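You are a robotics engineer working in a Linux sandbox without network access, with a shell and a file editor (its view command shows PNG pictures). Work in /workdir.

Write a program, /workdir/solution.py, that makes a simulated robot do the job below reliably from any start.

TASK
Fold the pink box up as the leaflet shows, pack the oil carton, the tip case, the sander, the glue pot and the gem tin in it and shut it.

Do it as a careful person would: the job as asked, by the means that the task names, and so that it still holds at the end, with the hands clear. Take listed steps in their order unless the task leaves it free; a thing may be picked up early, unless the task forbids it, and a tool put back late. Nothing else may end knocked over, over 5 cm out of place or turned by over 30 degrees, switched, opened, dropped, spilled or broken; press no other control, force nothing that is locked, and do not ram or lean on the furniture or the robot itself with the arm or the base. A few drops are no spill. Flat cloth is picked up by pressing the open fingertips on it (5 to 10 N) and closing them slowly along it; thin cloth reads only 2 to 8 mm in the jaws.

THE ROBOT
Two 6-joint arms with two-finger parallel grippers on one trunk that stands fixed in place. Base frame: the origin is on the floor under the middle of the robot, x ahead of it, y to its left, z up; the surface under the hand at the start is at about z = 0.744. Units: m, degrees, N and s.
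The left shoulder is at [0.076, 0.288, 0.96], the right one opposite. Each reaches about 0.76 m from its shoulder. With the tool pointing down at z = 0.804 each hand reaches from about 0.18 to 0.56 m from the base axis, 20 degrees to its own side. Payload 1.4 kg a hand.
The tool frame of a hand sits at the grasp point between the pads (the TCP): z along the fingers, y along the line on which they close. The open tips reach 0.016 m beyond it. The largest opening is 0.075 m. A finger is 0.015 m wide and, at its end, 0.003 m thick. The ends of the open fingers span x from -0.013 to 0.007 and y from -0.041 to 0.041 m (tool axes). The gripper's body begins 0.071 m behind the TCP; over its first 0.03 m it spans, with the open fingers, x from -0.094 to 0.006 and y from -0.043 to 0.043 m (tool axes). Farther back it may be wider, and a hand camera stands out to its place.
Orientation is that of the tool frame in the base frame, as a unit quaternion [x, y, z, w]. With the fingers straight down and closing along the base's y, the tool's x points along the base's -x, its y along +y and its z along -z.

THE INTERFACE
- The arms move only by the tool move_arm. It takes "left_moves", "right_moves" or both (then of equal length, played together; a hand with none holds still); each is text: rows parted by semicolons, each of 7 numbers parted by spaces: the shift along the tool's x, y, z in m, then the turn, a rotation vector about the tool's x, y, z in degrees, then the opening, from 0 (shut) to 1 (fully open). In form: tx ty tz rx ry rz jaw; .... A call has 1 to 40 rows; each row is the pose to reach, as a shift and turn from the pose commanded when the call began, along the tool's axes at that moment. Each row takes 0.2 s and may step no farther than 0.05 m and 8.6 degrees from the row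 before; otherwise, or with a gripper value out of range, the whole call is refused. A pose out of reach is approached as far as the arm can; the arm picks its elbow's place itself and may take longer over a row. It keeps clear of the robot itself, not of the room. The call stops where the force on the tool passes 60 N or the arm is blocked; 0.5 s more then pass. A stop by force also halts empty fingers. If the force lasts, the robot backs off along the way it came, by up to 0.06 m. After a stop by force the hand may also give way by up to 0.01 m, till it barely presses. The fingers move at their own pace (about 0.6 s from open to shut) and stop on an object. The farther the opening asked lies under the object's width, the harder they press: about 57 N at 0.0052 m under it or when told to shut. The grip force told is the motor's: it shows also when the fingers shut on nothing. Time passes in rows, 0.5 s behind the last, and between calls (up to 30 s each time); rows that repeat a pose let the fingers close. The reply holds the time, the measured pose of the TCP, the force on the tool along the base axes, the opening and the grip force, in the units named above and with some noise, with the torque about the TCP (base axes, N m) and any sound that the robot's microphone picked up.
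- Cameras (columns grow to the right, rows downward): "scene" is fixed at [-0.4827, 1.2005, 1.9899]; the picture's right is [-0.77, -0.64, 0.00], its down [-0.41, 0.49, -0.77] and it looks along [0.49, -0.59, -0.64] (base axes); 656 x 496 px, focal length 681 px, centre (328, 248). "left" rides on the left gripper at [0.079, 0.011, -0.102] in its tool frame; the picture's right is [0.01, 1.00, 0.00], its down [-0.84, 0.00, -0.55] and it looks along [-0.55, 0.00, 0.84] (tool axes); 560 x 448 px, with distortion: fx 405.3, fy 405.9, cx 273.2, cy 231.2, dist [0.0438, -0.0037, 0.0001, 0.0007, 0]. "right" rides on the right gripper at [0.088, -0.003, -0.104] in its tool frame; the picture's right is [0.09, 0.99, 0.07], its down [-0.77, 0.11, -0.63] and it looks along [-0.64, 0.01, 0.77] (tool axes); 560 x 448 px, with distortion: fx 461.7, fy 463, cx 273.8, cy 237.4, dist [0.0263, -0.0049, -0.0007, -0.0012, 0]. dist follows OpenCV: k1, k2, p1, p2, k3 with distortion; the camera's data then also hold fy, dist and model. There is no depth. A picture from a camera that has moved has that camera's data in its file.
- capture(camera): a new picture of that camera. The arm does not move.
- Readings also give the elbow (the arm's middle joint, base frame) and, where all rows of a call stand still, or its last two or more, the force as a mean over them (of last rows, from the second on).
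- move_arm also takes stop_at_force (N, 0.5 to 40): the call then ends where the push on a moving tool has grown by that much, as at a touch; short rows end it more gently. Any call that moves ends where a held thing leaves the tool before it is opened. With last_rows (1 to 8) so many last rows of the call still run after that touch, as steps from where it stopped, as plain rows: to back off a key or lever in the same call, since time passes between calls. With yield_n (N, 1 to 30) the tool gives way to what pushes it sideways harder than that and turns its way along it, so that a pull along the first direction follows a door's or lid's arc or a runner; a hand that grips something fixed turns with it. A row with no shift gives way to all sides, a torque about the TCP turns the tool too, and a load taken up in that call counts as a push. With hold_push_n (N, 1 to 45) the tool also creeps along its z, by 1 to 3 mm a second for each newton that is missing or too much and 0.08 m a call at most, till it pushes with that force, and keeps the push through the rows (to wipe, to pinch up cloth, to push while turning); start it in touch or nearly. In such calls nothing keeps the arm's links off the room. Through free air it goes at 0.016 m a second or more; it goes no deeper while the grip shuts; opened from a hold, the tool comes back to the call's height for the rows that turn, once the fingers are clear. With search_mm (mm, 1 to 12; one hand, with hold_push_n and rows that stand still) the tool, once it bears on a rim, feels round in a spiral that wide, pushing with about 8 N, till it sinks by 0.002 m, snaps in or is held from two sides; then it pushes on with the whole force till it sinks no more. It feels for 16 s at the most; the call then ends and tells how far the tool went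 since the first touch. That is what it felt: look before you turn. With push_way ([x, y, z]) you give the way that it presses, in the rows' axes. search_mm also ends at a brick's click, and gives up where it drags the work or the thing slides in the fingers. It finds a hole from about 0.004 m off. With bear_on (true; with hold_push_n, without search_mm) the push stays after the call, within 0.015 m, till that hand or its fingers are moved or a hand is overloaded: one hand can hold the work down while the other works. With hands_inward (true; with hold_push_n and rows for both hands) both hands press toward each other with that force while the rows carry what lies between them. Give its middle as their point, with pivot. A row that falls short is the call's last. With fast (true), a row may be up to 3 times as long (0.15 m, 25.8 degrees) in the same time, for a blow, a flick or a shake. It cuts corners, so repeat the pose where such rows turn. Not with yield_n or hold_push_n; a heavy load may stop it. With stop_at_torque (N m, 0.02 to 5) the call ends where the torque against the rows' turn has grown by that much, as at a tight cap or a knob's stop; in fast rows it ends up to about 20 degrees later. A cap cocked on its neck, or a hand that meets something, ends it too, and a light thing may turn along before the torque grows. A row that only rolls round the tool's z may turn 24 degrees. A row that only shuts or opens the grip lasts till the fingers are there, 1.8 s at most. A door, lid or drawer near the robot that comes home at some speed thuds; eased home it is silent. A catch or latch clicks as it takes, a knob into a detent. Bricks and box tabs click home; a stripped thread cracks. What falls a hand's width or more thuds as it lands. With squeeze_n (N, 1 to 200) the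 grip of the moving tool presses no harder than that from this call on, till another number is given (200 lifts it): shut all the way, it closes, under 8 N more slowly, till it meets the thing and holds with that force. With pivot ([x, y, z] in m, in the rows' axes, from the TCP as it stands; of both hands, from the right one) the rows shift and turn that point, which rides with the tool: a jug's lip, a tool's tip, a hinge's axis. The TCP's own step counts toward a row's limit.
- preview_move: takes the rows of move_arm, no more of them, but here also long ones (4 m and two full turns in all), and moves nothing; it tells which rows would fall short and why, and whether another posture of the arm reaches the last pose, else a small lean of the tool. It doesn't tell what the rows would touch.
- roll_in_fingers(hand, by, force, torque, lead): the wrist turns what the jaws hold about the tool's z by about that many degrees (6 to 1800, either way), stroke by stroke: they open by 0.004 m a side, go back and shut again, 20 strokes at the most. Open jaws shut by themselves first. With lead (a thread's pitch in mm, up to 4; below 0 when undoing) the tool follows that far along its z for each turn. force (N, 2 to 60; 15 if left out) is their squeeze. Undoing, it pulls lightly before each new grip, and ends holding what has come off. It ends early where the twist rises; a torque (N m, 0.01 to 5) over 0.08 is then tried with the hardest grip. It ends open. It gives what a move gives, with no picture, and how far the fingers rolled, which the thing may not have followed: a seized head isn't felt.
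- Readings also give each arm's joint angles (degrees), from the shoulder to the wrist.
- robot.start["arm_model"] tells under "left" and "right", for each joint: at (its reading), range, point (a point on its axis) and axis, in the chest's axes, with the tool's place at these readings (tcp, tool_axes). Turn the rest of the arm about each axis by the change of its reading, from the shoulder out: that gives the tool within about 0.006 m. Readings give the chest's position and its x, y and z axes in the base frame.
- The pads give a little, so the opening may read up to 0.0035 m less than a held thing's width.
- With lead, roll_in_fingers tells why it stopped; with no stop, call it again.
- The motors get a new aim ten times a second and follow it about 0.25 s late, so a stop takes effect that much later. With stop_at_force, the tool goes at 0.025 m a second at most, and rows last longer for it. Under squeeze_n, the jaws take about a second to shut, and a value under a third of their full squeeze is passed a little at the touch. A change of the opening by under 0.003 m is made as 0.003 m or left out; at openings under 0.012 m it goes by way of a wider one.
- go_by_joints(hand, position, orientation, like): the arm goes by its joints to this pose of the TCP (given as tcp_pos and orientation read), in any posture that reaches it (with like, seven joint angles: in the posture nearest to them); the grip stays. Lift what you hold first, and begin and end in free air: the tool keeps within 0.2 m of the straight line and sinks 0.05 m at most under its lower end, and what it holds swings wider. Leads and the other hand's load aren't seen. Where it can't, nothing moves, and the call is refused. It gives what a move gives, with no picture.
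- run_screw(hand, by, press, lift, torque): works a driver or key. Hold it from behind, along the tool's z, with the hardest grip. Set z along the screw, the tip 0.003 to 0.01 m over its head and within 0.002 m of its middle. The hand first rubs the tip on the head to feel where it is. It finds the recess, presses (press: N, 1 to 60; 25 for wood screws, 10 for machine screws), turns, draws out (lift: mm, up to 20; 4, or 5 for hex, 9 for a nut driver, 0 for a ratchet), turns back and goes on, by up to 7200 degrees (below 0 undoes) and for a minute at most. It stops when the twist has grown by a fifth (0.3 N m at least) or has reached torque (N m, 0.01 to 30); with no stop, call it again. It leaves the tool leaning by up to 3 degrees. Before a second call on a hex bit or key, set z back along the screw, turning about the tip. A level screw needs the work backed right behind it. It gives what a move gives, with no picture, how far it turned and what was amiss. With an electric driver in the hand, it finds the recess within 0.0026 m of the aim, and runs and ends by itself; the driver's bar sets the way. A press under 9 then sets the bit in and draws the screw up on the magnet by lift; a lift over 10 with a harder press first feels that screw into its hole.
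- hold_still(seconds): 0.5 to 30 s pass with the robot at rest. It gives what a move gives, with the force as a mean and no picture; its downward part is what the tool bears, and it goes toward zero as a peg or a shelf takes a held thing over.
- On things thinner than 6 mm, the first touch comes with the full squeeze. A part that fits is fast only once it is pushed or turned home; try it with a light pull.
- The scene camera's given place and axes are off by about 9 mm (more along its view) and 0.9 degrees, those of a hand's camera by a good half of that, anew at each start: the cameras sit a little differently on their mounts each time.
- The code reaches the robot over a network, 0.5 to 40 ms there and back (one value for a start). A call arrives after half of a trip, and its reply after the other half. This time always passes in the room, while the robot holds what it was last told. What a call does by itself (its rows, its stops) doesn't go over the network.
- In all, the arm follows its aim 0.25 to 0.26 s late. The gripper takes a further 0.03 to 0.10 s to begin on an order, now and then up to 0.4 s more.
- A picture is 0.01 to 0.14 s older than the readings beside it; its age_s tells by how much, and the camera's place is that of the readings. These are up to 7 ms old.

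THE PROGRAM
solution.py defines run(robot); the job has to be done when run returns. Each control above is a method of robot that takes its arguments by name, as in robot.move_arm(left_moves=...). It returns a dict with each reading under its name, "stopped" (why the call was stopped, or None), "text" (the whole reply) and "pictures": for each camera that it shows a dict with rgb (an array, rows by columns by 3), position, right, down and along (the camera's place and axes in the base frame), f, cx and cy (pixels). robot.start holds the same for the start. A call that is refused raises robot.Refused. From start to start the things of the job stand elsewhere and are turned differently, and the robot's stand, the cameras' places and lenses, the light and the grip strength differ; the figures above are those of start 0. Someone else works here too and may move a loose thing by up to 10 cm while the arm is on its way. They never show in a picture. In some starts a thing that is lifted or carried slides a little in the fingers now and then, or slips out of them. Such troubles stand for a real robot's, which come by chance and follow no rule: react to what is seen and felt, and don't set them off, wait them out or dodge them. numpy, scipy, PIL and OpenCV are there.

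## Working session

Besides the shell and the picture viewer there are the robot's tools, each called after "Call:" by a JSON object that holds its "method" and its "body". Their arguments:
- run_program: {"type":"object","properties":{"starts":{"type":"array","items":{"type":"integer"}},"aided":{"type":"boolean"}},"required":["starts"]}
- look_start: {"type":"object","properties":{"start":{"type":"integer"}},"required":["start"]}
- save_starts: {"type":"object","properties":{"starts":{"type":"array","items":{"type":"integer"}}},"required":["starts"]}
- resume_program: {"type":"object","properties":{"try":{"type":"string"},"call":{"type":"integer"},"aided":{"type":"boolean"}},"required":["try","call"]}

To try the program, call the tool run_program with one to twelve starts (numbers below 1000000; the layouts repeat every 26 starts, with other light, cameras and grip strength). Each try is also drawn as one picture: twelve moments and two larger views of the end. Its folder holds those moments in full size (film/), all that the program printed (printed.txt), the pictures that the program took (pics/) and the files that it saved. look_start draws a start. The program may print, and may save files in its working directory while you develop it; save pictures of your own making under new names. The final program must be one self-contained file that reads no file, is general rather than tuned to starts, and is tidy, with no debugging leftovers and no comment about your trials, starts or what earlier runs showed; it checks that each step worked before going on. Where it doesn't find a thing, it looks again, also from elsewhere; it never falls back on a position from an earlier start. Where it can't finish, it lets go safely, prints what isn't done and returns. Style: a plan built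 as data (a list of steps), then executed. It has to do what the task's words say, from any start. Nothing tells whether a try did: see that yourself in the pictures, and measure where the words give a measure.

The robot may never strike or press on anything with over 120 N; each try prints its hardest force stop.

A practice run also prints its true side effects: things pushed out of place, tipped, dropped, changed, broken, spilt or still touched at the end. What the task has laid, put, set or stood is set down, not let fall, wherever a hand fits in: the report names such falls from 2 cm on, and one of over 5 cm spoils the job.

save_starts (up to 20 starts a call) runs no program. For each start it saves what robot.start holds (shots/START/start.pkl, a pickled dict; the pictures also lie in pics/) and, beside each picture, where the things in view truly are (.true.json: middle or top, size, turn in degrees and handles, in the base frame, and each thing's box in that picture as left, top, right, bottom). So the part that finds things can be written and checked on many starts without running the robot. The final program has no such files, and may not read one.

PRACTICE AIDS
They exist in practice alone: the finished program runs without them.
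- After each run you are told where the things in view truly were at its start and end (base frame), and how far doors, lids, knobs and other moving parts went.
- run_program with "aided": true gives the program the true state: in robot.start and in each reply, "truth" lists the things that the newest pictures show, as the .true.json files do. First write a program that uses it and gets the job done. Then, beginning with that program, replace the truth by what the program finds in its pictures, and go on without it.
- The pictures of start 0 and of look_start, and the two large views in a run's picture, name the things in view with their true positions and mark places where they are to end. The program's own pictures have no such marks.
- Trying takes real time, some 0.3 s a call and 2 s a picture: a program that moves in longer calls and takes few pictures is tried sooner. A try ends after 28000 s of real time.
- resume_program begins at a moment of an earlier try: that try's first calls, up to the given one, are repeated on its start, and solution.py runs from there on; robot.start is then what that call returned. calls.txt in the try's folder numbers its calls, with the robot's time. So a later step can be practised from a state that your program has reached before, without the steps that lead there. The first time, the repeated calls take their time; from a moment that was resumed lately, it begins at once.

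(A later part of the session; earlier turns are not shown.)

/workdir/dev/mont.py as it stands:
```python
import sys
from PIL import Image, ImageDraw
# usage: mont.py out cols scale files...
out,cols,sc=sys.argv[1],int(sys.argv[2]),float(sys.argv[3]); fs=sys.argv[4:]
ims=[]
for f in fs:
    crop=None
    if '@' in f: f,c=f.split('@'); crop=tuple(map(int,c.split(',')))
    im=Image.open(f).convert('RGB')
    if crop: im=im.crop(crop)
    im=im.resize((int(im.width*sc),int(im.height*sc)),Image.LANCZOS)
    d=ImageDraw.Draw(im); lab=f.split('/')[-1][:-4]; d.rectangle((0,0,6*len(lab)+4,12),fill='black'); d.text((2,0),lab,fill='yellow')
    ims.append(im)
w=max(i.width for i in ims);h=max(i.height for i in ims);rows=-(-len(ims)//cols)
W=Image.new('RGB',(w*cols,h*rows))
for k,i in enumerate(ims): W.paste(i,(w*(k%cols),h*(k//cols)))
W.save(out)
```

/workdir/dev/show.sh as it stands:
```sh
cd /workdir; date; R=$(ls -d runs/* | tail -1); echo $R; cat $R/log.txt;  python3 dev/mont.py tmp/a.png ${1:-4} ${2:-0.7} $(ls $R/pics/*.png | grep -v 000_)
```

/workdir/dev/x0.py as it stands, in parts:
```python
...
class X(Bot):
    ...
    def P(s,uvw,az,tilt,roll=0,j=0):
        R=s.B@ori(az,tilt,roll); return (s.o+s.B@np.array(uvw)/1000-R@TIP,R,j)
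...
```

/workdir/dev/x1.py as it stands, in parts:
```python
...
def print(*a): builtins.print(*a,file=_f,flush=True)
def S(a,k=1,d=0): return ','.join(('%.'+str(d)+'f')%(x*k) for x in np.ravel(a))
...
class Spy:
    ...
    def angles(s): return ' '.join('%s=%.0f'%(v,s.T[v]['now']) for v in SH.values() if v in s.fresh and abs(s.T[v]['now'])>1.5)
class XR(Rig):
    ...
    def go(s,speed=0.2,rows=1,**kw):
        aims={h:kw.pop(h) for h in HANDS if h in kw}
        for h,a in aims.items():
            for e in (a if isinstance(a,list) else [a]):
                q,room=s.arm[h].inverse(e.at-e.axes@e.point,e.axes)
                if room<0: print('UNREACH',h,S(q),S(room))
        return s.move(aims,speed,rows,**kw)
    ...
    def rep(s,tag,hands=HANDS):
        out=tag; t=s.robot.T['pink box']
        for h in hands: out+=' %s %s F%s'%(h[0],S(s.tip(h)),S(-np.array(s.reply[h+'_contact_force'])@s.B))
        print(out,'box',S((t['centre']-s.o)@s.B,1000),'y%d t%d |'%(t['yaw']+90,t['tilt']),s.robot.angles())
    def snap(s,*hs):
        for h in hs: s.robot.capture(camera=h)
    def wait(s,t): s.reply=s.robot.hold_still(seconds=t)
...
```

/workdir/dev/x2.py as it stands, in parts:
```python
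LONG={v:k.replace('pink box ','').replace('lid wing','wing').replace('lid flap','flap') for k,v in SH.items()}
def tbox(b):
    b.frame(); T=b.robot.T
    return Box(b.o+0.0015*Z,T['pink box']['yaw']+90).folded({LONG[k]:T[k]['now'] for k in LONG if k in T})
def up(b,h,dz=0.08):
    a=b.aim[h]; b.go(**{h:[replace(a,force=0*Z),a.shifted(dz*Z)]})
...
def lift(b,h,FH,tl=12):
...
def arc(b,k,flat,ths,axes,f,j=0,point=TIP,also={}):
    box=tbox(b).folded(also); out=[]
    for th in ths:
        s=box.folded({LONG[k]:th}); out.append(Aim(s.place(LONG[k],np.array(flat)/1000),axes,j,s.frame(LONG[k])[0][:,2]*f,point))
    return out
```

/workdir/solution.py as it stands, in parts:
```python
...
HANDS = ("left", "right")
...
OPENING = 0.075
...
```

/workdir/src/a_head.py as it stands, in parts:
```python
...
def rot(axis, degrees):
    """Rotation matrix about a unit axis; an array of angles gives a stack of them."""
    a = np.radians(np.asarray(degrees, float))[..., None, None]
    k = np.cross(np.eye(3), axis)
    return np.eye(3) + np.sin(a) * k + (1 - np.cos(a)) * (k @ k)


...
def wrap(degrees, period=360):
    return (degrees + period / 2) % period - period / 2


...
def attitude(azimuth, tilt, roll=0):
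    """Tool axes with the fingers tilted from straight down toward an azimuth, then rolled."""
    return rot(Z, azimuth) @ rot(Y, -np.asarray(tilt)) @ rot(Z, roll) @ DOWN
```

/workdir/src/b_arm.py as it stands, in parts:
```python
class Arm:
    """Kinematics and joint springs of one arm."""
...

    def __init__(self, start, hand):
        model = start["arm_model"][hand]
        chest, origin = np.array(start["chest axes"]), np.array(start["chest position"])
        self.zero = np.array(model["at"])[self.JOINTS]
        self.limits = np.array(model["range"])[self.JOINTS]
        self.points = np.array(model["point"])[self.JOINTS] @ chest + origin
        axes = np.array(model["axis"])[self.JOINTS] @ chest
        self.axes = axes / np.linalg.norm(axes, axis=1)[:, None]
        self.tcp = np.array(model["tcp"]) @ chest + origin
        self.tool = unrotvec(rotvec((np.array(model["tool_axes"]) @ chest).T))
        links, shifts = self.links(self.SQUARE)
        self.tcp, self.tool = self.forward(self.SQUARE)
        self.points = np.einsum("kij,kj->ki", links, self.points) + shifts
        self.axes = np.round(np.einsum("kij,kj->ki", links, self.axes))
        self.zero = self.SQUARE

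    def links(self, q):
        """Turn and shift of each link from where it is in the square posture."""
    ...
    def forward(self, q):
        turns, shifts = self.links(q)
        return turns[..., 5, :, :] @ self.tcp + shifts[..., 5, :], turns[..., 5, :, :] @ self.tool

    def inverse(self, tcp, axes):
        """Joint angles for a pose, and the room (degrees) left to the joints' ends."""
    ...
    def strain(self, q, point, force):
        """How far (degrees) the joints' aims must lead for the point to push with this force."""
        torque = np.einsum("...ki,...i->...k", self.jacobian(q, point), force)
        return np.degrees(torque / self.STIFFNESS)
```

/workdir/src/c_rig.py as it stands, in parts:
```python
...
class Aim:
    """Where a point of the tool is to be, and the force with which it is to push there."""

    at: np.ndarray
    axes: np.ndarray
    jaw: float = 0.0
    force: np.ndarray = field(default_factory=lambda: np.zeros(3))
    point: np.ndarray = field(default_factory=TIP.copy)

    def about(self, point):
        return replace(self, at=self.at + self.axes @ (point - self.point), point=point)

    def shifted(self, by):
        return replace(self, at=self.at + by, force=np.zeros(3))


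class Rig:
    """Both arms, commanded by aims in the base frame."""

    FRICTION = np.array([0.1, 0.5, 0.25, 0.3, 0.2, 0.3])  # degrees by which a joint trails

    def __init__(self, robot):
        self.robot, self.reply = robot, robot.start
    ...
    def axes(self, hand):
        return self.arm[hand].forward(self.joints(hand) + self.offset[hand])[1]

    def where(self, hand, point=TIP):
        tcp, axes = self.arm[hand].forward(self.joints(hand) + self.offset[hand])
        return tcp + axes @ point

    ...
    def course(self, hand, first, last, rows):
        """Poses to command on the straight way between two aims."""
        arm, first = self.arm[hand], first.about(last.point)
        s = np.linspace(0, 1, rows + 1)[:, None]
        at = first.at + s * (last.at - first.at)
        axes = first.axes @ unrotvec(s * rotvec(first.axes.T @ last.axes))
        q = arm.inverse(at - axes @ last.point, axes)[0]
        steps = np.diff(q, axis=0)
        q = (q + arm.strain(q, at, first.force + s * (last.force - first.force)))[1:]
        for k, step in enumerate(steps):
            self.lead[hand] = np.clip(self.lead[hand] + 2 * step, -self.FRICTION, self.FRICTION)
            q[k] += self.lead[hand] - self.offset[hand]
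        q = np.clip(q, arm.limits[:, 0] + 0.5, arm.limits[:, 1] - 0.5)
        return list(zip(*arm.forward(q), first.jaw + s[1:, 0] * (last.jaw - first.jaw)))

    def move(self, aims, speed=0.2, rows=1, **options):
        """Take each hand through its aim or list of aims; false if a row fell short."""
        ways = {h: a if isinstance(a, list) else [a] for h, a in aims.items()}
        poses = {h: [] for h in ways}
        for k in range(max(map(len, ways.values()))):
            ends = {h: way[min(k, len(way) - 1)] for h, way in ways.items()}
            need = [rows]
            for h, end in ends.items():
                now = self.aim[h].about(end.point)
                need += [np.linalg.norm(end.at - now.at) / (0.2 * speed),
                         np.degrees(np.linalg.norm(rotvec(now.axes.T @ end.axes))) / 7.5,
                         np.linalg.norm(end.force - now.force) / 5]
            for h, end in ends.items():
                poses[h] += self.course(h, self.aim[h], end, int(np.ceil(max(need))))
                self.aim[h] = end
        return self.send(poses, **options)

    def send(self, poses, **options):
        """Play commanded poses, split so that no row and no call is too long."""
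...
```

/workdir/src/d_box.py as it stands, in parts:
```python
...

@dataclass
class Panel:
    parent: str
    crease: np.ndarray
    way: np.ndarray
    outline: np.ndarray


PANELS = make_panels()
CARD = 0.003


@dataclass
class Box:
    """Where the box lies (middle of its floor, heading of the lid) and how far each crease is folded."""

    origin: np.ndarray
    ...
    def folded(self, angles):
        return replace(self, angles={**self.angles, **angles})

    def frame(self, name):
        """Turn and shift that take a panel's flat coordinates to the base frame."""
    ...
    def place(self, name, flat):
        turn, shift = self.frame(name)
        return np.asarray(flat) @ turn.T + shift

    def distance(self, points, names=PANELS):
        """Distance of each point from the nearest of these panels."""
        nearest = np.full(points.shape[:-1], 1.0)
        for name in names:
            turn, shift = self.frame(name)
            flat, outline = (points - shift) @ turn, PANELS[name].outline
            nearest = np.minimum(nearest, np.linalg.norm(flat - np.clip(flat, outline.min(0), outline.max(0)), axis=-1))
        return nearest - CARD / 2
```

Call:
{"method": "run_program", "body": {"starts": [15], "aided": true}}

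```text
start 15: the program ran to its end; ended at 122 s after 74 calls; force stops 0; side effects: none; picture: runs/021_start15/film.png
truly, at the start (base frame, m): pink box middle [0.407, 0.054, 0.741], turned -92.0 degrees; oil carton middle [0.534, -0.373, 0.757], turned 80.0 degrees; pink box inside top [0.409, 0.054, 0.742], turned -92.0 degrees; tip case middle [0.472, -0.321, 0.756], turned 96.0 degrees; sander middle [0.426, -0.288, 0.757], turned 80.0 degrees; glue pot middle [0.368, -0.253, 0.757], turned 171.0 degrees; gem tin middle [0.367, -0.18, 0.758], turned -13.0 degrees; pink box wall top middle [0.279, 0.059, 0.741], turned to -0.0 degrees (shut 90.0, open 0.0); pink box inner wall middle [0.252, 0.06, 0.741], turned to 0.0 degrees (shut 90.0, open 0.0); pink box front wall middle [0.307, 0.058, 0.741], turned to -0.0 degrees (shut 90.0, open 0.0); pink box right front ear middle [0.301, -0.063, 0.741], turned to -0.0 degrees (shut 90.0, open 0.0); kit goods board middle [0.444, -0.285, 0.744], turned -131.0 degrees; pink box right side middle [0.403, -0.066, 0.741], turned to 0.0 degrees (shut 90.0, open 0.0); pink box left front ear middle [0.309, 0.178, 0.741], turned to -0.0 degrees (shut 90.0, open 0.0); pink box left side middle [0.412, 0.175, 0.741], turned to 0.0 degrees (shut 90.0, open 0.0); pink box back wall middle [0.508, 0.051, 0.741], turned to -0.0 degrees (shut 90.0, open 0.0)
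truly, at the end (base frame, m): pink box middle [0.394, -0.019, 0.741], turned -90.0 degrees; oil carton middle [0.534, -0.373, 0.757], turned 80.0 degrees; pink box inside top [0.396, -0.019, 0.742], turned -90.0 degrees; tip case middle [0.472, -0.321, 0.756], turned 96.0 degrees; sander middle [0.426, -0.288, 0.757], turned 80.0 degrees; glue pot middle [0.368, -0.253, 0.757], turned 171.0 degrees; gem tin middle [0.367, -0.18, 0.758], turned -13.0 degrees; pink box left side middle [0.394, 0.085, 0.764], turned to 71.2 degrees (shut 90.0, open 0.0); kit goods board middle [0.444, -0.285, 0.744], turned -131.0 degrees; pink box left front ear middle [0.292, 0.085, 0.764], turned to 1.2 degrees (shut 90.0, open 0.0); pink box left back ear middle [0.495, 0.084, 0.764], turned to 1.4 degrees (shut 90.0, open 0.0); pink box right side middle [0.393, -0.126, 0.763], turned to 64.6 degrees (shut 90.0, open 0.0); pink box front wall middle [0.293, -0.019, 0.741], turned to -0.0 degrees (shut 90.0, open 0.0); pink box back wall middle [0.495, -0.02, 0.741], turned to 0.0 degrees (shut 90.0, open 0.0); pink box right back ear middle [0.493, -0.127, 0.762], turned to -1.2 degrees (shut 90.0, open 0.0); pink box wall top middle [0.266, -0.019, 0.741], turned to 0.0 degrees (shut 90.0, open 0.0)
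truly, parts that move: pink box wall top turns from 90 (shut) to 0 (open) degrees: -0 at the start, -0 to -0 on the way, 0 at the end; pink box inner wall turns from 90 (shut) to 0 (open) degrees: 0 at the start, 0 to 0 on the way, -0 at the end; pink box front wall turns from 90 (shut) to 0 (open) degrees: -0 at the start, -1.3 to -0 on the way, -0 at the end; pink box right front ear turns from 90 (shut) to 0 (open) degrees: -0 at the start, -0 to -0 on the way, 0 at the end; pink box right side turns from 90 (shut) to 0 (open) degrees: 0 at the start, 0 to 130.5 on the way, 64.6 at the end; pink box left front ear turns from 90 (shut) to 0 (open) degrees: -0 at the start, -0 to 1.2 on the way, 1.2 at the end; pink box left side turns from 90 (shut) to 0 (open) degrees: 0 at the start, 0 to 123.6 on the way, 71.2 at the end; pink box back wall turns from 90 (shut) to 0 (open) degrees: -0 at the start, -0 to 2.2 on the way, 0 at the end
```

```bash
cd /workdir && bash dev/show.sh 5 0.6
```

```text
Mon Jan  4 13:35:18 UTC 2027
runs/021_start15
hold l -8,6,-3 F-4,1,-23 box 0,0,1 y-2 t0 | 
pushed r -3,-136,2 F-3,12,-4 box 0,0,1 y-2 t0 | 
lifted r 5,-66,55 F6,5,-0 box 0,0,1 y-2 t0 | RS=47
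off r -1,-156,4 F2,2,-2 box 0,0,1 y-2 t0 | RS=44
peak r 0,-75,31 F3,4,-3 box 0,0,1 y-2 t0 | RS=130
rest box 0,0,1 y-2 t0 | RS=75
hold r -1,-2,3 F1,-1,-17 box 5,6,1 y-2 t0 | RS=75
pushed l -2,136,-0 F7,-14,-5 box 0,0,1 y-2 t0 | RS=75
lifted l -2,63,49 F5,-1,-2 box 0,0,1 y-2 t0 | LS=48 RS=75
off l -1,155,6 F0,-1,-1 box 0,0,1 y-2 t0 | LS=47 RS=75
peak l -0,73,31 F-1,-3,-3 box 0,0,1 y-2 t0 | LS=124 RS=75
rest box 0,0,1 y-2 t0 | LS=71 RS=75
hold r 159,-42,5 F-7,-2,-8 box 3,11,4 y-4 t2 | LS=71 RS=64 RBE=-5 BW=2
LFE peak l -50,95,33 F3,-1,-0 box 0,0,0 y-4 t2 | LS=96 RBE=-5 BW=2
rest box -9,-11,-1 y2 t1 | LS=71 RBE=-9
  !! left hand out of reach, approached as far as the arm can: row 6 (row 6: the arm would meet the other arm; short by 0.025 m and 0.0 degrees)
  !! left hand out of reach, approached as far as the arm can: row 1 (row 1: the arm would meet the other arm; short by 0.008 m and 0.0 degrees)
RFE peak l -100,-103,69 F2,-3,-0 box 0,0,1 y1 t1 | RS=66 RBE=-9
rest box 0,0,1 y1 t1 | RS=66 RBE=-9
  !! right hand out of reach, approached as far as the arm can: row 9 (row 9: the arm would meet the robot's body; short by 0.006 m and 0.0 degrees)
  !! right hand out of reach, approached as far as the arm can: row 1 (row 1: the arm would meet the robot's body; short by 0.01 m and 0.0 degrees)
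  !! right hand out of reach, approached as far as the arm can: row 1 (row 1: the arm would meet the robot's body; short by 0.017 m and 4.0 degrees)
hold r -152,-52,53 F-1,1,-1 box -0,-1,1 y1 t0 | LS=71 RS=65
LBE peak l 33,92,27 F-2,0,1 box -18,-41,1 y2 t0 | LS=71
rest box 5,-38,1 y0 t0 | LS=71
UNREACH left 44,80,14,83,94,46 -111
UNREACH left 44,85,14,78,94,46 -103
UNREACH left 43,84,14,78,94,44 -99
UNREACH left 41,83,14,79,93,43 -87
UNREACH left 41,83,14,80,93,43 -72
UNREACH left 42,82,14,81,93,44 -58
UNREACH left 43,82,14,81,94,45 -47
UNREACH left 45,82,14,80,94,47 -44
RBE peak l 14,-61,28 F-1,-2,-1 box 0,0,1 y0 t0 | LS=71 RS=65
UNREACH left 44,82,14,81,94,45 -46
UNREACH left 42,82,14,81,93,44 -53
UNREACH left 41,82,14,80,93,43 -65
UNREACH left 41,82,14,80,93,43 -65
UNREACH left 41,76,14,86,93,43 -74
rest box 0,0,1 y0 t0 | LS=71 RS=65
```

View /workdir/tmp/a.png

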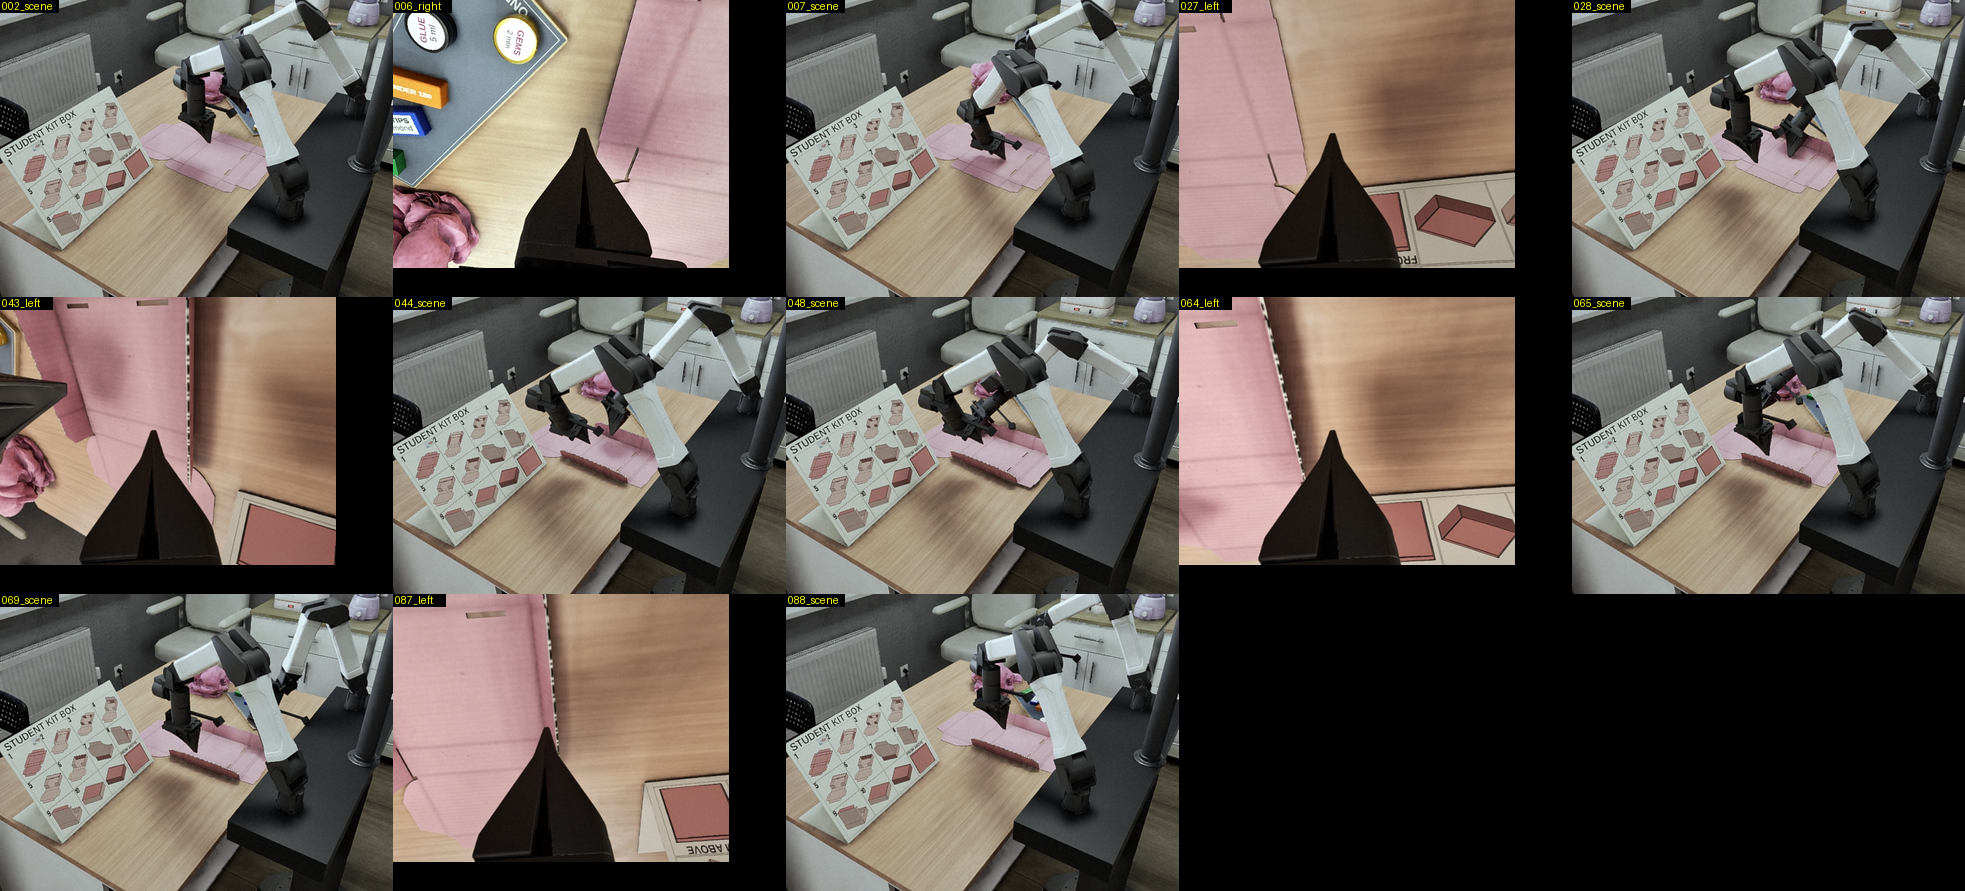

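```bash
cd /workdir
python3 - <<'EOF'
s=open('src/b_arm.py').read()
s=s.replace('''
    def __init__(self, start, hand):''','''
    # Balls (mm) that fill a finger (tool x, z, radius), the gripper (tool x, y, z, radius)
    # and the arm (link, ahead of and above the wrist in the square posture, radius).
    FINGER = np.array([(2, 13, 3), (-7, 13, 3), (2, 0, 4), (-16, 0, 4), (0, -14, 6), (-26, -14, 6),
                       (-2, -29, 8), (-20, -29, 8), (-38, -29, 8), (-5, -44, 11), (-30, -44, 11),
                       (-58, -46, 11), (-82, -56, 11)]) / 1000
    GRIPPER = np.array([(x, y, -66, 18) for x in (-8, -42, -76) for y in (-28, 28)]
                       + [(-44, 0, z, 31) for z in (-95, -130, -165)]
                       + [(20, 0, -110, 8), (50, 0, -110, 8), (90, 0, -113, 22)]) / 1000
    LINKS = [(3, 74, 55, 38), (3, 30, 40, 28), (2, 0, 0, 40), (2, -60, 0, 32), (2, -110, 0, 32),
             (2, -160, 0, 32), (2, -210, -10, 40), (2, -245, -60, 60)]
    RADII = np.r_[FINGER[:, 2], FINGER[:, 2], GRIPPER[:, 3], np.array(LINKS)[:, 3] / 1000]
    FINGERS = 2 * len(FINGER)

    def __init__(self, start, hand):''')
s+='''
    def balls(self, q, jaw):
        """Middles of the balls that fill fingers, gripper and forearm."""
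        turns, shifts = self.links(q)
        x, z, radius = self.FINGER.T
        hand = np.vstack([np.c_[x, side * (jaw * OPENING / 2 + radius - 0.001), z] for side in (1, -1)]
                         + [self.GRIPPER[:, :3]]) @ self.tool.T + self.tcp
        parts = [(5, hand)] + [(k, self.points[3] + np.array([[ahead, 0, above]]) / 1000)
                               for k, ahead, above, _ in self.LINKS]
        return np.concatenate([points @ np.swapaxes(turns[..., k, :, :], -1, -2) + shifts[..., k, None, :]
                               for k, points in parts], -2)
'''
open('src/b_arm.py','w').write(s)

s=open('src/c_rig.py').read()
s=s.replace('''    """Where a point of the tool is to be, and the force with which it is to push there."""
''','''    """Where a point of the tool is to be, and the force with which it is to push there.

    While a move is being chosen, places and axes are stacks: one entry for each candidate."""
''')
s=s.replace('''        return replace(self, at=self.at + by, force=np.zeros(3))
''','''        return replace(self, at=self.at + by, force=np.zeros(3))

    def pick(self, index):
        return replace(self, at=self.at[index] if self.at.ndim > 1 else self.at, axes=self.axes[index])

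    @property
    def pose(self):
        return self.at - self.axes @ self.point, self.axes
''')
a=s.index("        q = arm.inverse(at - axes @ last.point, axes)[0]"); b=s.index("    def move(")
s=s[:a]+'''        q = arm.inverse(at - axes @ last.point, axes)[0]
        return self.command(hand, q, arm.strain(q, at, first.force + s * (last.force - first.force)),
                            first.jaw + s[:, 0] * (last.jaw - first.jaw))

    def command(self, hand, q, strain, jaws):
        """Poses to command so that the joints, soft and with friction, pass through these angles."""
        arm, steps, q = self.arm[hand], np.diff(q, axis=0), (q + strain)[1:]
        for k, step in enumerate(steps):
            self.lead[hand] = np.clip(self.lead[hand] + 2 * step, -self.FRICTION, self.FRICTION)
            q[k] += self.lead[hand] - self.offset[hand]
        q = np.clip(q, arm.limits[:, 0] + 0.5, arm.limits[:, 1] - 0.5)
        return list(zip(*arm.forward(q), jaws[1:]))

    def travel(self, route, aims):
        """Take the arms through rows of joint angles (left, then right) to these aims."""
        poses = {h: self.command(h, route[:, HANDS.index(h)], 0, [a.jaw] * len(route)) for h, a in aims.items()}
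        self.aim.update(aims)
        return self.send(poses)

'''+s[b:]
open('src/c_rig.py','w').write(s)

s=open('src/d_box.py').read()
s=s[:s.index("    def distance(")]+'''    def slab(self, name):
        outline = PANELS[name].outline
        return Block(*self.frame(name), outline.min(0) - CARD / 2 * Z, outline.max(0) + CARD / 2 * Z)
'''
s=s.replace('''@dataclass
class Box:''','''@dataclass
class Block:
    """A cuboid, given by a frame and two opposite corners in it."""

    turn: np.ndarray
    shift: np.ndarray
    low: np.ndarray
    high: np.ndarray

    def distance(self, points):
        local = (points - self.shift) @ self.turn
        return np.linalg.norm(local - np.clip(local, self.low, self.high), axis=-1)


@dataclass
class Box:''')
open('src/d_box.py','w').write(s)
EOF
cat > src/e_plan.py <<'EOF'


@dataclass
class Stroke:
    """Candidates for one hand's way: its aims, what each candidate costs, and the panels it may touch."""

    hand: str
    aims: list
    cost: np.ndarray
    touches: tuple = ()


def shortfall(room, wanted):
    """Penalty that is 0 with the wanted room, 1 with none, and grows fast beyond."""
    lack = np.maximum(1 - room / wanted, 0)
    return lack ** 2 + 4 * np.maximum(lack - 0.8, 0)


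class Planner:
    """Chooses poses and routes that keep the arms clear of each other, the box and the room."""

    PLATFORM = Block(np.eye(3), np.zeros(3), np.array([-0.13, -0.4, 0.86]), np.array([0.135, 0.4, 0.93]))
    COLUMN = Block(np.eye(3), np.zeros(3), np.array([-0.08, -0.08, 0.0]), np.array([0.08, 0.08, 1.8]))
    WANTED = np.where(np.arange(len(Arm.RADII)) < Arm.FINGERS, 0.008, 0.02)

    def __init__(self, rig):
        self.rig, self.obstacles = rig, {}
        self.random = np.random.default_rng(0)

    def clearance(self, balls, box, touches=()):
        """Free room around each ball."""
        room = balls[..., 2] - (box.origin[2] - CARD / 2)
        for name in touches:
            room = np.minimum(room, (box.slab(name) if name in PANELS else self.obstacles[name]).distance(balls))
        if touches:
            room[..., Arm.RADII < 0.007] = 1
        for block in (self.PLATFORM, self.COLUMN, *(b for n, b in self.obstacles.items() if n not in touches),
                      *(box.slab(name) for name in PANELS if name not in touches)):
            room = np.minimum(room, block.distance(balls))
        return room - Arm.RADII

    @staticmethod
    def gap(first, second):
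        """Least room between two arms' balls."""
        big = (Arm.RADII > 0.007) | (Arm.RADII < 0.0035)
        a, b, radii = first[..., big, :], second[..., big, :], Arm.RADII[big]
        squares = (a * a).sum(-1)[..., None] + (b * b).sum(-1)[..., None, :] - 2 * a @ np.swapaxes(b, -1, -2)
        return (np.sqrt(np.abs(squares)) - radii[:, None] - radii).min((-1, -2))

    def rate(self, stroke, boxes, keep):
        """The best candidates of a stroke: index, cost, and the balls as they stand and as commanded."""
        arm = self.rig.arm[stroke.hand]
        q, room = map(np.array, zip(*(arm.inverse(*aim.pose) for aim in stroke.aims)))
        cost = stroke.cost + shortfall(room.min(0), 10)
        best = np.argsort(cost)[:600]
        cost, worst, balls = cost[best], 0, []
        for joints, aim, box in zip(q[:, best], (aim.pick(best) for aim in stroke.aims), boxes):
            led = joints + arm.strain(joints, aim.at, aim.force)
            balls.append([arm.balls(joints, aim.jaw), arm.balls(led, aim.jaw)])
            ends = np.minimum(led - arm.limits[:, 0], arm.limits[:, 1] - led).min(-1)
            body = (self.PLATFORM.distance(balls[-1][1]) - Arm.RADII).min(-1)
            near = shortfall(self.clearance(balls[-1][0], box, stroke.touches), self.WANTED).max(-1)
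            worst = np.maximum(worst, near + shortfall(ends, 4) + shortfall(body, 0.01))
        order = np.argsort(cost + worst)[:keep]
        return best[order], (cost + worst)[order], np.moveaxis(np.array(balls, np.float32), 2, 0)[order]

    def choose(self, boxes, stroke, second=None):
        """Cost and index of the best candidate, or of the best pair for two hands."""
        index, cost, balls = self.rate(stroke, boxes, 12)
        if second is None:
            return cost[0], index[0]
        others, extra, beside = self.rate(second, boxes, 150)
        total = np.array([c + extra + shortfall(self.gap(b, beside).min(1), np.array([0.035, 0.025])).max(-1)
                          for c, b in zip(cost, balls)])
        i, k = np.unravel_index(total.argmin(), total.shape)
        return total[i, k], index[i], others[k]

    def route(self, aims, box):
        """Rows of joint angles that take the hands to these aims through free air."""
        rig = self.rig
        ends = np.array([[rig.arm[h].inverse(*a.get(h, rig.aim[h]).pose)[0] for h in HANDS] for a in ({}, aims)])
        moving = np.array([[h in aims] for h in HANDS])

        def curve(bulges, count):
            s = np.linspace(0, 1, count)[:, None, None]
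            bulge = (1 - s) * bulges[:, :1] + s * bulges[:, 1:]
            return ends[0] + s * (ends[1] - ends[0]) + 4 * s * (1 - s) * bulge

        def price(bulges):
            q = curve(bulges, 26)
            balls = [rig.arm[h].balls(q[:, :, k], max(rig.aim[h].jaw, aims.get(h, rig.aim[h]).jaw))
                     for k, h in enumerate(HANDS)]
            bad = shortfall(self.gap(*balls), 0.04)
            for k, h in enumerate(HANDS):
                if h in aims:
                    low, high = rig.arm[h].limits.T
                    bad += shortfall(np.minimum(q[:, :, k] - low, high - q[:, :, k]).min(-1), 5)
                    bad += shortfall(self.clearance(balls[k], box).min(-1), 0.025)
            return np.maximum(bad - bad[:, [0, -1]].max(1, keepdims=True), 0).sum(1)

        best, spread = np.zeros((1, 2, 2, 6)), 16
        for _ in range(6 if price(best)[0] > 0.02 else 0):
            tries = best + spread * moving * self.random.normal(size=(60, 2, 2, 6)) * np.linspace(0, 1, 60)[:, None, None, None]
            best, spread = tries[[np.argmin(price(tries) + (tries ** 2).sum((1, 2, 3)) / 2e4)]], spread * 0.8
        fine = curve(best, 200)[0]
        way = np.r_[0, np.cumsum((np.abs(np.diff(fine, axis=0)) / [6, 7, 7, 8, 8, 8]).max((1, 2)))]
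        eased = (1 - np.cos(np.linspace(0, np.pi, int(way[-1] * 1.2) + 4))) / 2
        return fine[np.minimum(np.searchsorted(way, eased * way[-1]), 199)], price(best)[0]
EOF
cat > dev/mk.sh <<'EOF'
cd /workdir; cat src/[a-e]_*.py dev/x1.py "$@" > solution.py; python3 -m py_compile solution.py
EOF
grep -n . runs/021_start15/calls.txt | sed -n 28,42p | tr '\n' ';'
```

```text
28:28 45.1 s move_arm;29:29 46.8 s move_arm;30:30 48.7 s move_arm;31:31 51.7 s move_arm;32:32 57.2 s hold_still;33:33 58.8 s move_arm;34:34 59.9 s move_arm;35:35 61.6 s move_arm;36:36 61.6 s capture;37:37 61.6 s capture;38:38 63.6 s move_arm;39:39 64.5 s move_arm;40:40 65.4 s move_arm;41:41 65.4 s capture;42:42 67.3 s move_arm;
```

```bash
cd /workdir && cat >> dev/x2.py <<'EOF'
def grid(*ranges): return [g.ravel() for g in np.meshgrid(*ranges,indexing='ij')]
def leaning(az,tilt,yaw): return attitude(az,tilt,yaw-az)
def holder(h,box,spots,N,n,panel='floor',touch=('floor','back wall','lid','front wall','wall top','inner wall')):
    i,az,tilt,yaw=grid(range(len(spots)),range(-120,121,20),(0,15,25,35,45,52),range(-180,180,30))
    at=box.place(panel,np.array(spots)/1000)[i]
    return Stroke(h,[Aim(at,leaning(az,tilt,yaw),0,-N*Z)]*n,(tilt/100)**2*0.5,touch)
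def gripper(h,boxes,k,flats,psis,jaws,psi0,touch=()):
    i,psi,flip=grid(range(len(flats)),psis,(1,-1)); z=rot(Z,psi)@X; y=np.outer(flip,Z)
    local=np.stack([np.cross(y,z),y,z],-1); flat=(np.array(flats)/1000)[i]
    return Stroke(h,[Aim(s.place(k,flat),s.frame(k)[0]@local,j) for s,j in zip(boxes,jaws)],(wrap(psi-psi0)/80)**2+0.03*i,(k,*touch))
def travel(b,box,**aims):
    t=time.time(); r,p=b.P.route(aims,box)
    if p>0.5: print('route price %.1f'%p)
    b.travel(r,aims)
def plan(b,boxes,s1,s2=None):
    t=time.time(); c,*ix=b.P.choose(boxes,s1,s2); out=[[a.pick(i) for a in s.aims] for s,i in zip((s1,s2),ix)]
    print('plan %.2f (%.1fs)'%(c,time.time()-t),*['%s at %s z %s x %s'%(s.hand[0],S((o[0].at-b.o)@b.B,1000),S(o[0].axes[:,2],1,1),S(o[0].axes[:,0],1,1)) for s,o in zip((s1,s2),out)])
    return out
def back(a,d): return a.shifted(-d*a.axes[:,2])
def press(b,h,a):
    b.go(**{h:a.shifted(0.012*Z)}); b.go(**{h:replace(a,force=-3*Z)},speed=0.04); b.go(**{h:replace(a,at=b.where(h))})
def setup(robot):
    b=XR(robot); b.P=Planner(b); b.snap('scene','left')
    for h in HANDS: b.aim[h].jaw=min(1,b.gap(h)/0.075)
    b.P.obstacles['board']=Block(rot(Z,-131),np.array([0.444,-0.285,0.74]),np.array([-.06,-.157,0]),np.array([.06,.157,.028]))
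    b.P.obstacles['leaflet']=Block(rot(Y,20),np.array([0.56,0.22,0.74]),np.array([0,0,0.]),np.array([.1,.45,.28]))
    return b
EOF
cat > dev/e9.py <<'EOF'
def ear(b,k,peak=150):
    sg=1 if k[0]=='L' else -1; e=1 if k[1]=='B' else -1; h='left'; o='right'; box=tbox(b); n=LONG[k]
    ths=[0,0,30,60,90,120,peak]; boxes=[box.folded({n:t}) for t in ths]
    spots=[(u,v,1.5) for u in (-160,-100,-50,0,50,100,160,220) for v in (-60,0,60)]
    def G(boxes): return gripper(h,boxes,n,[(e*112,sg*124,0)],-90*sg+np.arange(-40,41,10),[0.4]+[0]*6,-90*sg)
    A,H=plan(b,boxes,G(boxes),holder(o,box,spots,8,7))
    travel(b,box,**{h:back(A[0],0.045),o:H[0].shifted(0.06*Z)}); press(b,o,H[0]); b.rep('held',[o]); b.snap(h)
    b.go(left=A[0],speed=0.08); b.go(left=A[1],rows=4,squeeze_n=25)
    b.go(left=A[2:],speed=0.06); b.wait(4); b.rep(k+' peak',[h]); b.snap('scene')
    b.go(left=[A[5],A[4]]); b.go(left=replace(A[4],jaw=0.3),rows=3); b.go(left=back(b.aim[h],0.05)); up(b,o,0.06); b.rep('rest',[])
def run(robot):
    b=setup(robot)
    for k in ('LFE','RFE','LBE','RBE'): ear(b,k)
    travel(b,tbox(b),left=b.A([0,50,150],0,0),right=b.A([0,-250,120],0,0)); b.snap('left','scene'); b.rep('end')
EOF
bash dev/mk.sh dev/x2.py dev/e9.py
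```

```text
(no output)
```

Call:
{"method": "resume_program", "body": {"try": "021_start15", "call": 35, "aided": true}}

```text
start 15: the program ran to its end; ended at 155 s after 61 calls; force stops 0; side effects: none; picture: runs/022_start15/film.png
truly, at the start (base frame, m): pink box middle [0.407, 0.054, 0.741], turned -92.0 degrees; oil carton middle [0.534, -0.373, 0.757], turned 80.0 degrees; pink box inside top [0.409, 0.054, 0.742], turned -92.0 degrees; tip case middle [0.472, -0.321, 0.756], turned 96.0 degrees; sander middle [0.426, -0.288, 0.757], turned 80.0 degrees; glue pot middle [0.368, -0.253, 0.757], turned 171.0 degrees; gem tin middle [0.367, -0.18, 0.758], turned -13.0 degrees; pink box wall top middle [0.279, 0.059, 0.741], turned to -0.0 degrees (shut 90.0, open 0.0); pink box inner wall middle [0.252, 0.06, 0.741], turned to 0.0 degrees (shut 90.0, open 0.0); pink box front wall middle [0.307, 0.058, 0.741], turned to -0.0 degrees (shut 90.0, open 0.0); pink box right front ear middle [0.301, -0.063, 0.741], turned to -0.0 degrees (shut 90.0, open 0.0); kit goods board middle [0.444, -0.285, 0.744], turned -131.0 degrees; pink box right side middle [0.403, -0.066, 0.741], turned to 0.0 degrees (shut 90.0, open 0.0); pink box left front ear middle [0.309, 0.178, 0.741], turned to -0.0 degrees (shut 90.0, open 0.0); pink box left side middle [0.412, 0.175, 0.741], turned to 0.0 degrees (shut 90.0, open 0.0); pink box back wall middle [0.508, 0.051, 0.741], turned to -0.0 degrees (shut 90.0, open 0.0)
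truly, at the end (base frame, m): pink box middle [0.583, 0.072, 0.741], turned -84.0 degrees; pink box inside top [0.585, 0.072, 0.742], turned -84.0 degrees; tip case middle [0.472, -0.321, 0.756], turned 96.0 degrees; sander middle [0.426, -0.288, 0.757], turned 80.0 degrees; glue pot middle [0.368, -0.253, 0.757], turned 171.0 degrees; pink box right front ear middle [0.492, -0.042, 0.764], turned to 0.0 degrees (shut 90.0, open 0.0); pink box inner wall middle [0.429, 0.056, 0.741], turned to -0.2 degrees (shut 90.0, open 0.0); pink box wall top middle [0.456, 0.059, 0.741], turned to -0.3 degrees (shut 90.0, open 0.0); pink box left front ear middle [0.498, 0.149, 0.777], turned to 83.6 degrees (shut 90.0, open 0.0); pink box front wall middle [0.483, 0.062, 0.741], turned to 0.4 degrees (shut 90.0, open 0.0); pink box left side middle [0.572, 0.181, 0.761], turned to 56.8 degrees (shut 90.0, open 0.0); pink box right side middle [0.594, -0.031, 0.764], turned to 72.2 degrees (shut 90.0, open 0.0); pink box back wall middle [0.683, 0.083, 0.741], turned to -0.0 degrees (shut 90.0, open 0.0); pink box left back ear middle [0.671, 0.192, 0.761], turned to 0.7 degrees (shut 90.0, open 0.0); pink box right back ear middle [0.694, -0.02, 0.764], turned to 0.2 degrees (shut 90.0, open 0.0); pink box lid middle [0.778, 0.093, 0.741], turned to 0.0 degrees (shut 90.0, open 0.0)
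truly, parts that move: pink box wall top turns from 90 (shut) to 0 (open) degrees: -0 at the start, -0.3 to -0 on the way, -0.3 at the end; pink box inner wall turns from 90 (shut) to 0 (open) degrees: 0 at the start, -0.2 to 0 on the way, -0.2 at the end; pink box front wall turns from 90 (shut) to 0 (open) degrees: -0 at the start, -2 to 0.7 on the way, 0.4 at the end; pink box right front ear turns from 90 (shut) to 0 (open) degrees: -0 at the start, -0 to -0 on the way, 0 at the end; pink box right side turns from 90 (shut) to 0 (open) degrees: 0 at the start, 0 to 130.5 on the way, 72.2 at the end; pink box left front ear turns from 90 (shut) to 0 (open) degrees: -0 at the start, -3.1 to 160.5 on the way, 83.6 at the end; pink box left side turns from 90 (shut) to 0 (open) degrees: 0 at the start, 0 to 123.6 on the way, 56.8 at the end; pink box back wall turns from 90 (shut) to 0 (open) degrees: -0 at the start, -0.2 to 2.8 on the way, -0 at the end
```

```bash
cd /workdir && sed -i 's#\$(ls \$R/pics/\*.png | grep -v 000_)#$(ls $R/pics/*.png | grep -v 000_ | tail -${3:-12})#' dev/show.sh && bash dev/show.sh 5 0.55 10
```

```text
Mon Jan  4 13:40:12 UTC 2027
runs/022_start15
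plan 128.81 (0.8s) l at -112,105,28 z 0.5,-0.3,-0.8 x 0.9,0.1,0.5 r at -160,-60,3 z 0.0,0.0,-1.0 x 0.9,-0.5,0.0
  !! right hand out of reach, approached as far as the arm can: row 1 (row 1: the arm would meet the robot's body; short by 0.017 m and 0.0 degrees)
  !! right hand out of reach, approached as far as the arm can: row 1 (row 1: the arm would meet the robot's body; short by 0.013 m and 1.0 degrees)
  !! right hand out of reach, approached as far as the arm can: row 1 (row 1: the arm would meet the robot's body; short by 0.013 m and 2.0 degrees)
held r -160,-59,56 F0,0,0 box 0,0,1 y-2 t0 | LS=71 RS=75
UNREACH left 35,19,176,-49,92,-143 -25
UNREACH left 35,19,176,-49,92,-143 -25
  !! left hand out of reach, approached as far as the arm can: row 2 (row 2: the arm would meet the other arm; short by 0.012 m and 5.0 degrees)
LFE peak l -103,104,38 F-0,-2,3 box 6,14,2 y1 t1 | LS=63 RS=75 LFE=17
  !! left hand out of reach, approached as far as the arm can: row 1 (row 1: the arm would meet the other arm; short by 0.007 m and 7.0 degrees)
  !! left hand out of reach, approached as far as the arm can: row 1 (row 1: the arm would meet the other arm; short by 0.008 m and 7.0 degrees)
  !! left hand out of reach, approached as far as the arm can: row 1 (row 1: the arm would meet the robot's body; short by 0.022 m and 0.0 degrees)
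rest box 7,15,1 y3 t0 | LS=64 RS=75 LFE=5
plan 6.91 (0.7s) l at -112,-104,28 z -0.0,0.3,-1.0 x -1.0,-0.1,-0.0 r at -100,-0,3 z 0.0,0.0,-1.0 x 0.9,-0.5,0.0
  !! left hand out of reach, approached as far as the arm can: row 6 (row 6: the arm would meet the other arm; short by 0.018 m and 6.0 degrees)
  !! right hand out of reach, approached as far as the arm can: row 1 (row 1: the arm would meet the other arm; short by 0.024 m and 0.0 degrees)
  !! right hand out of reach, approached as far as the arm can: row 1 (row 1: the arm would meet the other arm; short by 0.011 m and 1.0 degrees)
held r -173,-90,85 F-1,-3,1 box 17,-16,1 y5 t0 | LS=64 RS=75 LFE=8
  !! left hand out of reach, approached as far as the arm can: row 1 (row 1: the arm would meet the other arm; short by 0.008 m and 6.0 degrees)
  !! left hand out of reach, approached as far as the arm can: row 1 (row 1: the arm would meet the other arm; short by 0.01 m and 8.0 degrees)
  !! left hand out of reach, approached as far as the arm can: row 1 (row 1: the arm would meet the other arm; short by 0.011 m and 7.0 degrees)
RFE peak l -74,78,42 F1,-1,-1 box 25,-19,1 y8 t0 | LS=57 RS=75 LFE=24
  !! left hand out of reach, approached as far as the arm can: row 1 (row 1: the arm would meet the other arm; short by 0.023 m and 7.0 degrees)
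  !! left hand out of reach, approached as far as the arm can: row 1 (row 1: the arm would meet the other arm; short by 0.016 m and 8.0 degrees)
  !! left hand out of reach, approached as far as the arm can: row 1 (row 1: the arm would meet the other arm; short by 0.02 m and 0.0 degrees)
rest box 25,-20,1 y8 t0 | LS=59 RS=75 LFE=9
plan 30.76 (0.6s) l at 112,111,25 z 0.1,-0.5,-0.9 x -1.0,-0.1,-0.0 r at -50,-60,3 z 0.0,0.0,-1.0 x 0.9,-0.5,0.0
held r -56,-65,-2 F-3,-3,-9 box 189,51,33 y19 t15 | LS=46 RS=73 LFE=121 BW=3
  !! the left forearm leant on something, up to 5 N
UNREACH left 11,34,110,24,61,-128 -10
LBE peak l 51,93,42 F-4,2,1 box 138,-6,4 y4 t2 | LS=50 RS=72 LFE=41 FW=-2 BW=2
rest box 138,-3,1 y6 t0 | LS=57 RS=72 LFE=84
plan 614.38 (0.6s) l at 112,-105,28 z -0.0,0.3,-1.0 x 1.0,0.1,0.0 r at -160,-60,3 z 0.0,0.0,-1.0 x 0.9,-0.5,0.0
  !! left hand out of reach, approached as far as the arm can: row 15 (row 15: the arm would meet the other arm; short by 0.004 m and 2.0 degrees)
  !! right hand out of reach, approached as far as the arm can: row 2 (row 2: the arm would meet the other arm; short by 0.009 m and 0.0 degrees)
  !! right hand out of reach, approached as far as the arm can: row 1 (row 1: the arm would meet the other arm; short by 0.012 m and 1.0 degrees)
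  !! right hand out of reach, approached as far as the arm can: row 1 (row 1: the arm would meet the other arm; short by 0.017 m and 2.0 degrees)
held r -167,-65,20 F1,-1,-1 box 0,0,1 y6 t0 | LS=57 RS=72 LFE=84
UNREACH left 32,86,14,92,104,-141 -199
  !! left hand out of reach, approached as far as the arm can: row 9 (row 9: the arm would meet the other arm; short by 0.005 m and 2.0 degrees)
UNREACH left 32,86,14,92,104,-141 -199
  !! left hand out of reach, approached as far as the arm can: row 1 (row 1: the arm would meet the other arm; short by 0.006 m and 1.0 degrees)
UNREACH left 32,86,14,92,104,-111 -200
UNREACH left 32,86,14,92,104,-81 -202
UNREACH left 32,86,14,92,104,-51 -203
UNREACH left 32,86,14,92,104,-21 -204
UNREACH left 32,86,14,92,104,9 -204
  !! left hand out of reach, approached as far as the arm can: row 1 (row 1: the arm would meet the other arm; short by 0.004 m and 1.0 degrees)
RBE peak l -29,19,26 F-0,0,1 box 0,0,1 y6 t0 | LS=57 RS=72 LFE=84
UNREACH left 32,86,14,92,104,-21 -204
UNREACH left 32,86,14,92,104,-51 -203
  !! left hand out of reach, approached as far as the arm can: row 1 (row 1: the arm would meet the other arm; short by 0.008 m and 7.0 degrees)
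UNREACH left 32,86,14,92,104,-51 -203
  !! left hand out of reach, approached as far as the arm can: row 1 (row 1: the arm would meet the other arm; short by 0.009 m and 7.0 degrees)
UNREACH left 31,79,14,93,99,-117 -24
  !! right hand out of reach, approached as far as the arm can: row 2 (row 2: the arm would meet the other arm; short by 0.009 m and 0.0 degrees)
rest box 0,0,1 y6 t0 | LS=57 RS=72 LFE=84
  !! right hand out of reach, approached as far as the arm can: row 3 (row 3: the arm would meet the other arm; short by 0.004 m and 2.0 degrees)
end l -22,7,77 F-0,-2,-1 r -161,-70,42 F7,5,-1 box 0,0,1 y6 t0 | LS=57 RS=72 LFE=84
```

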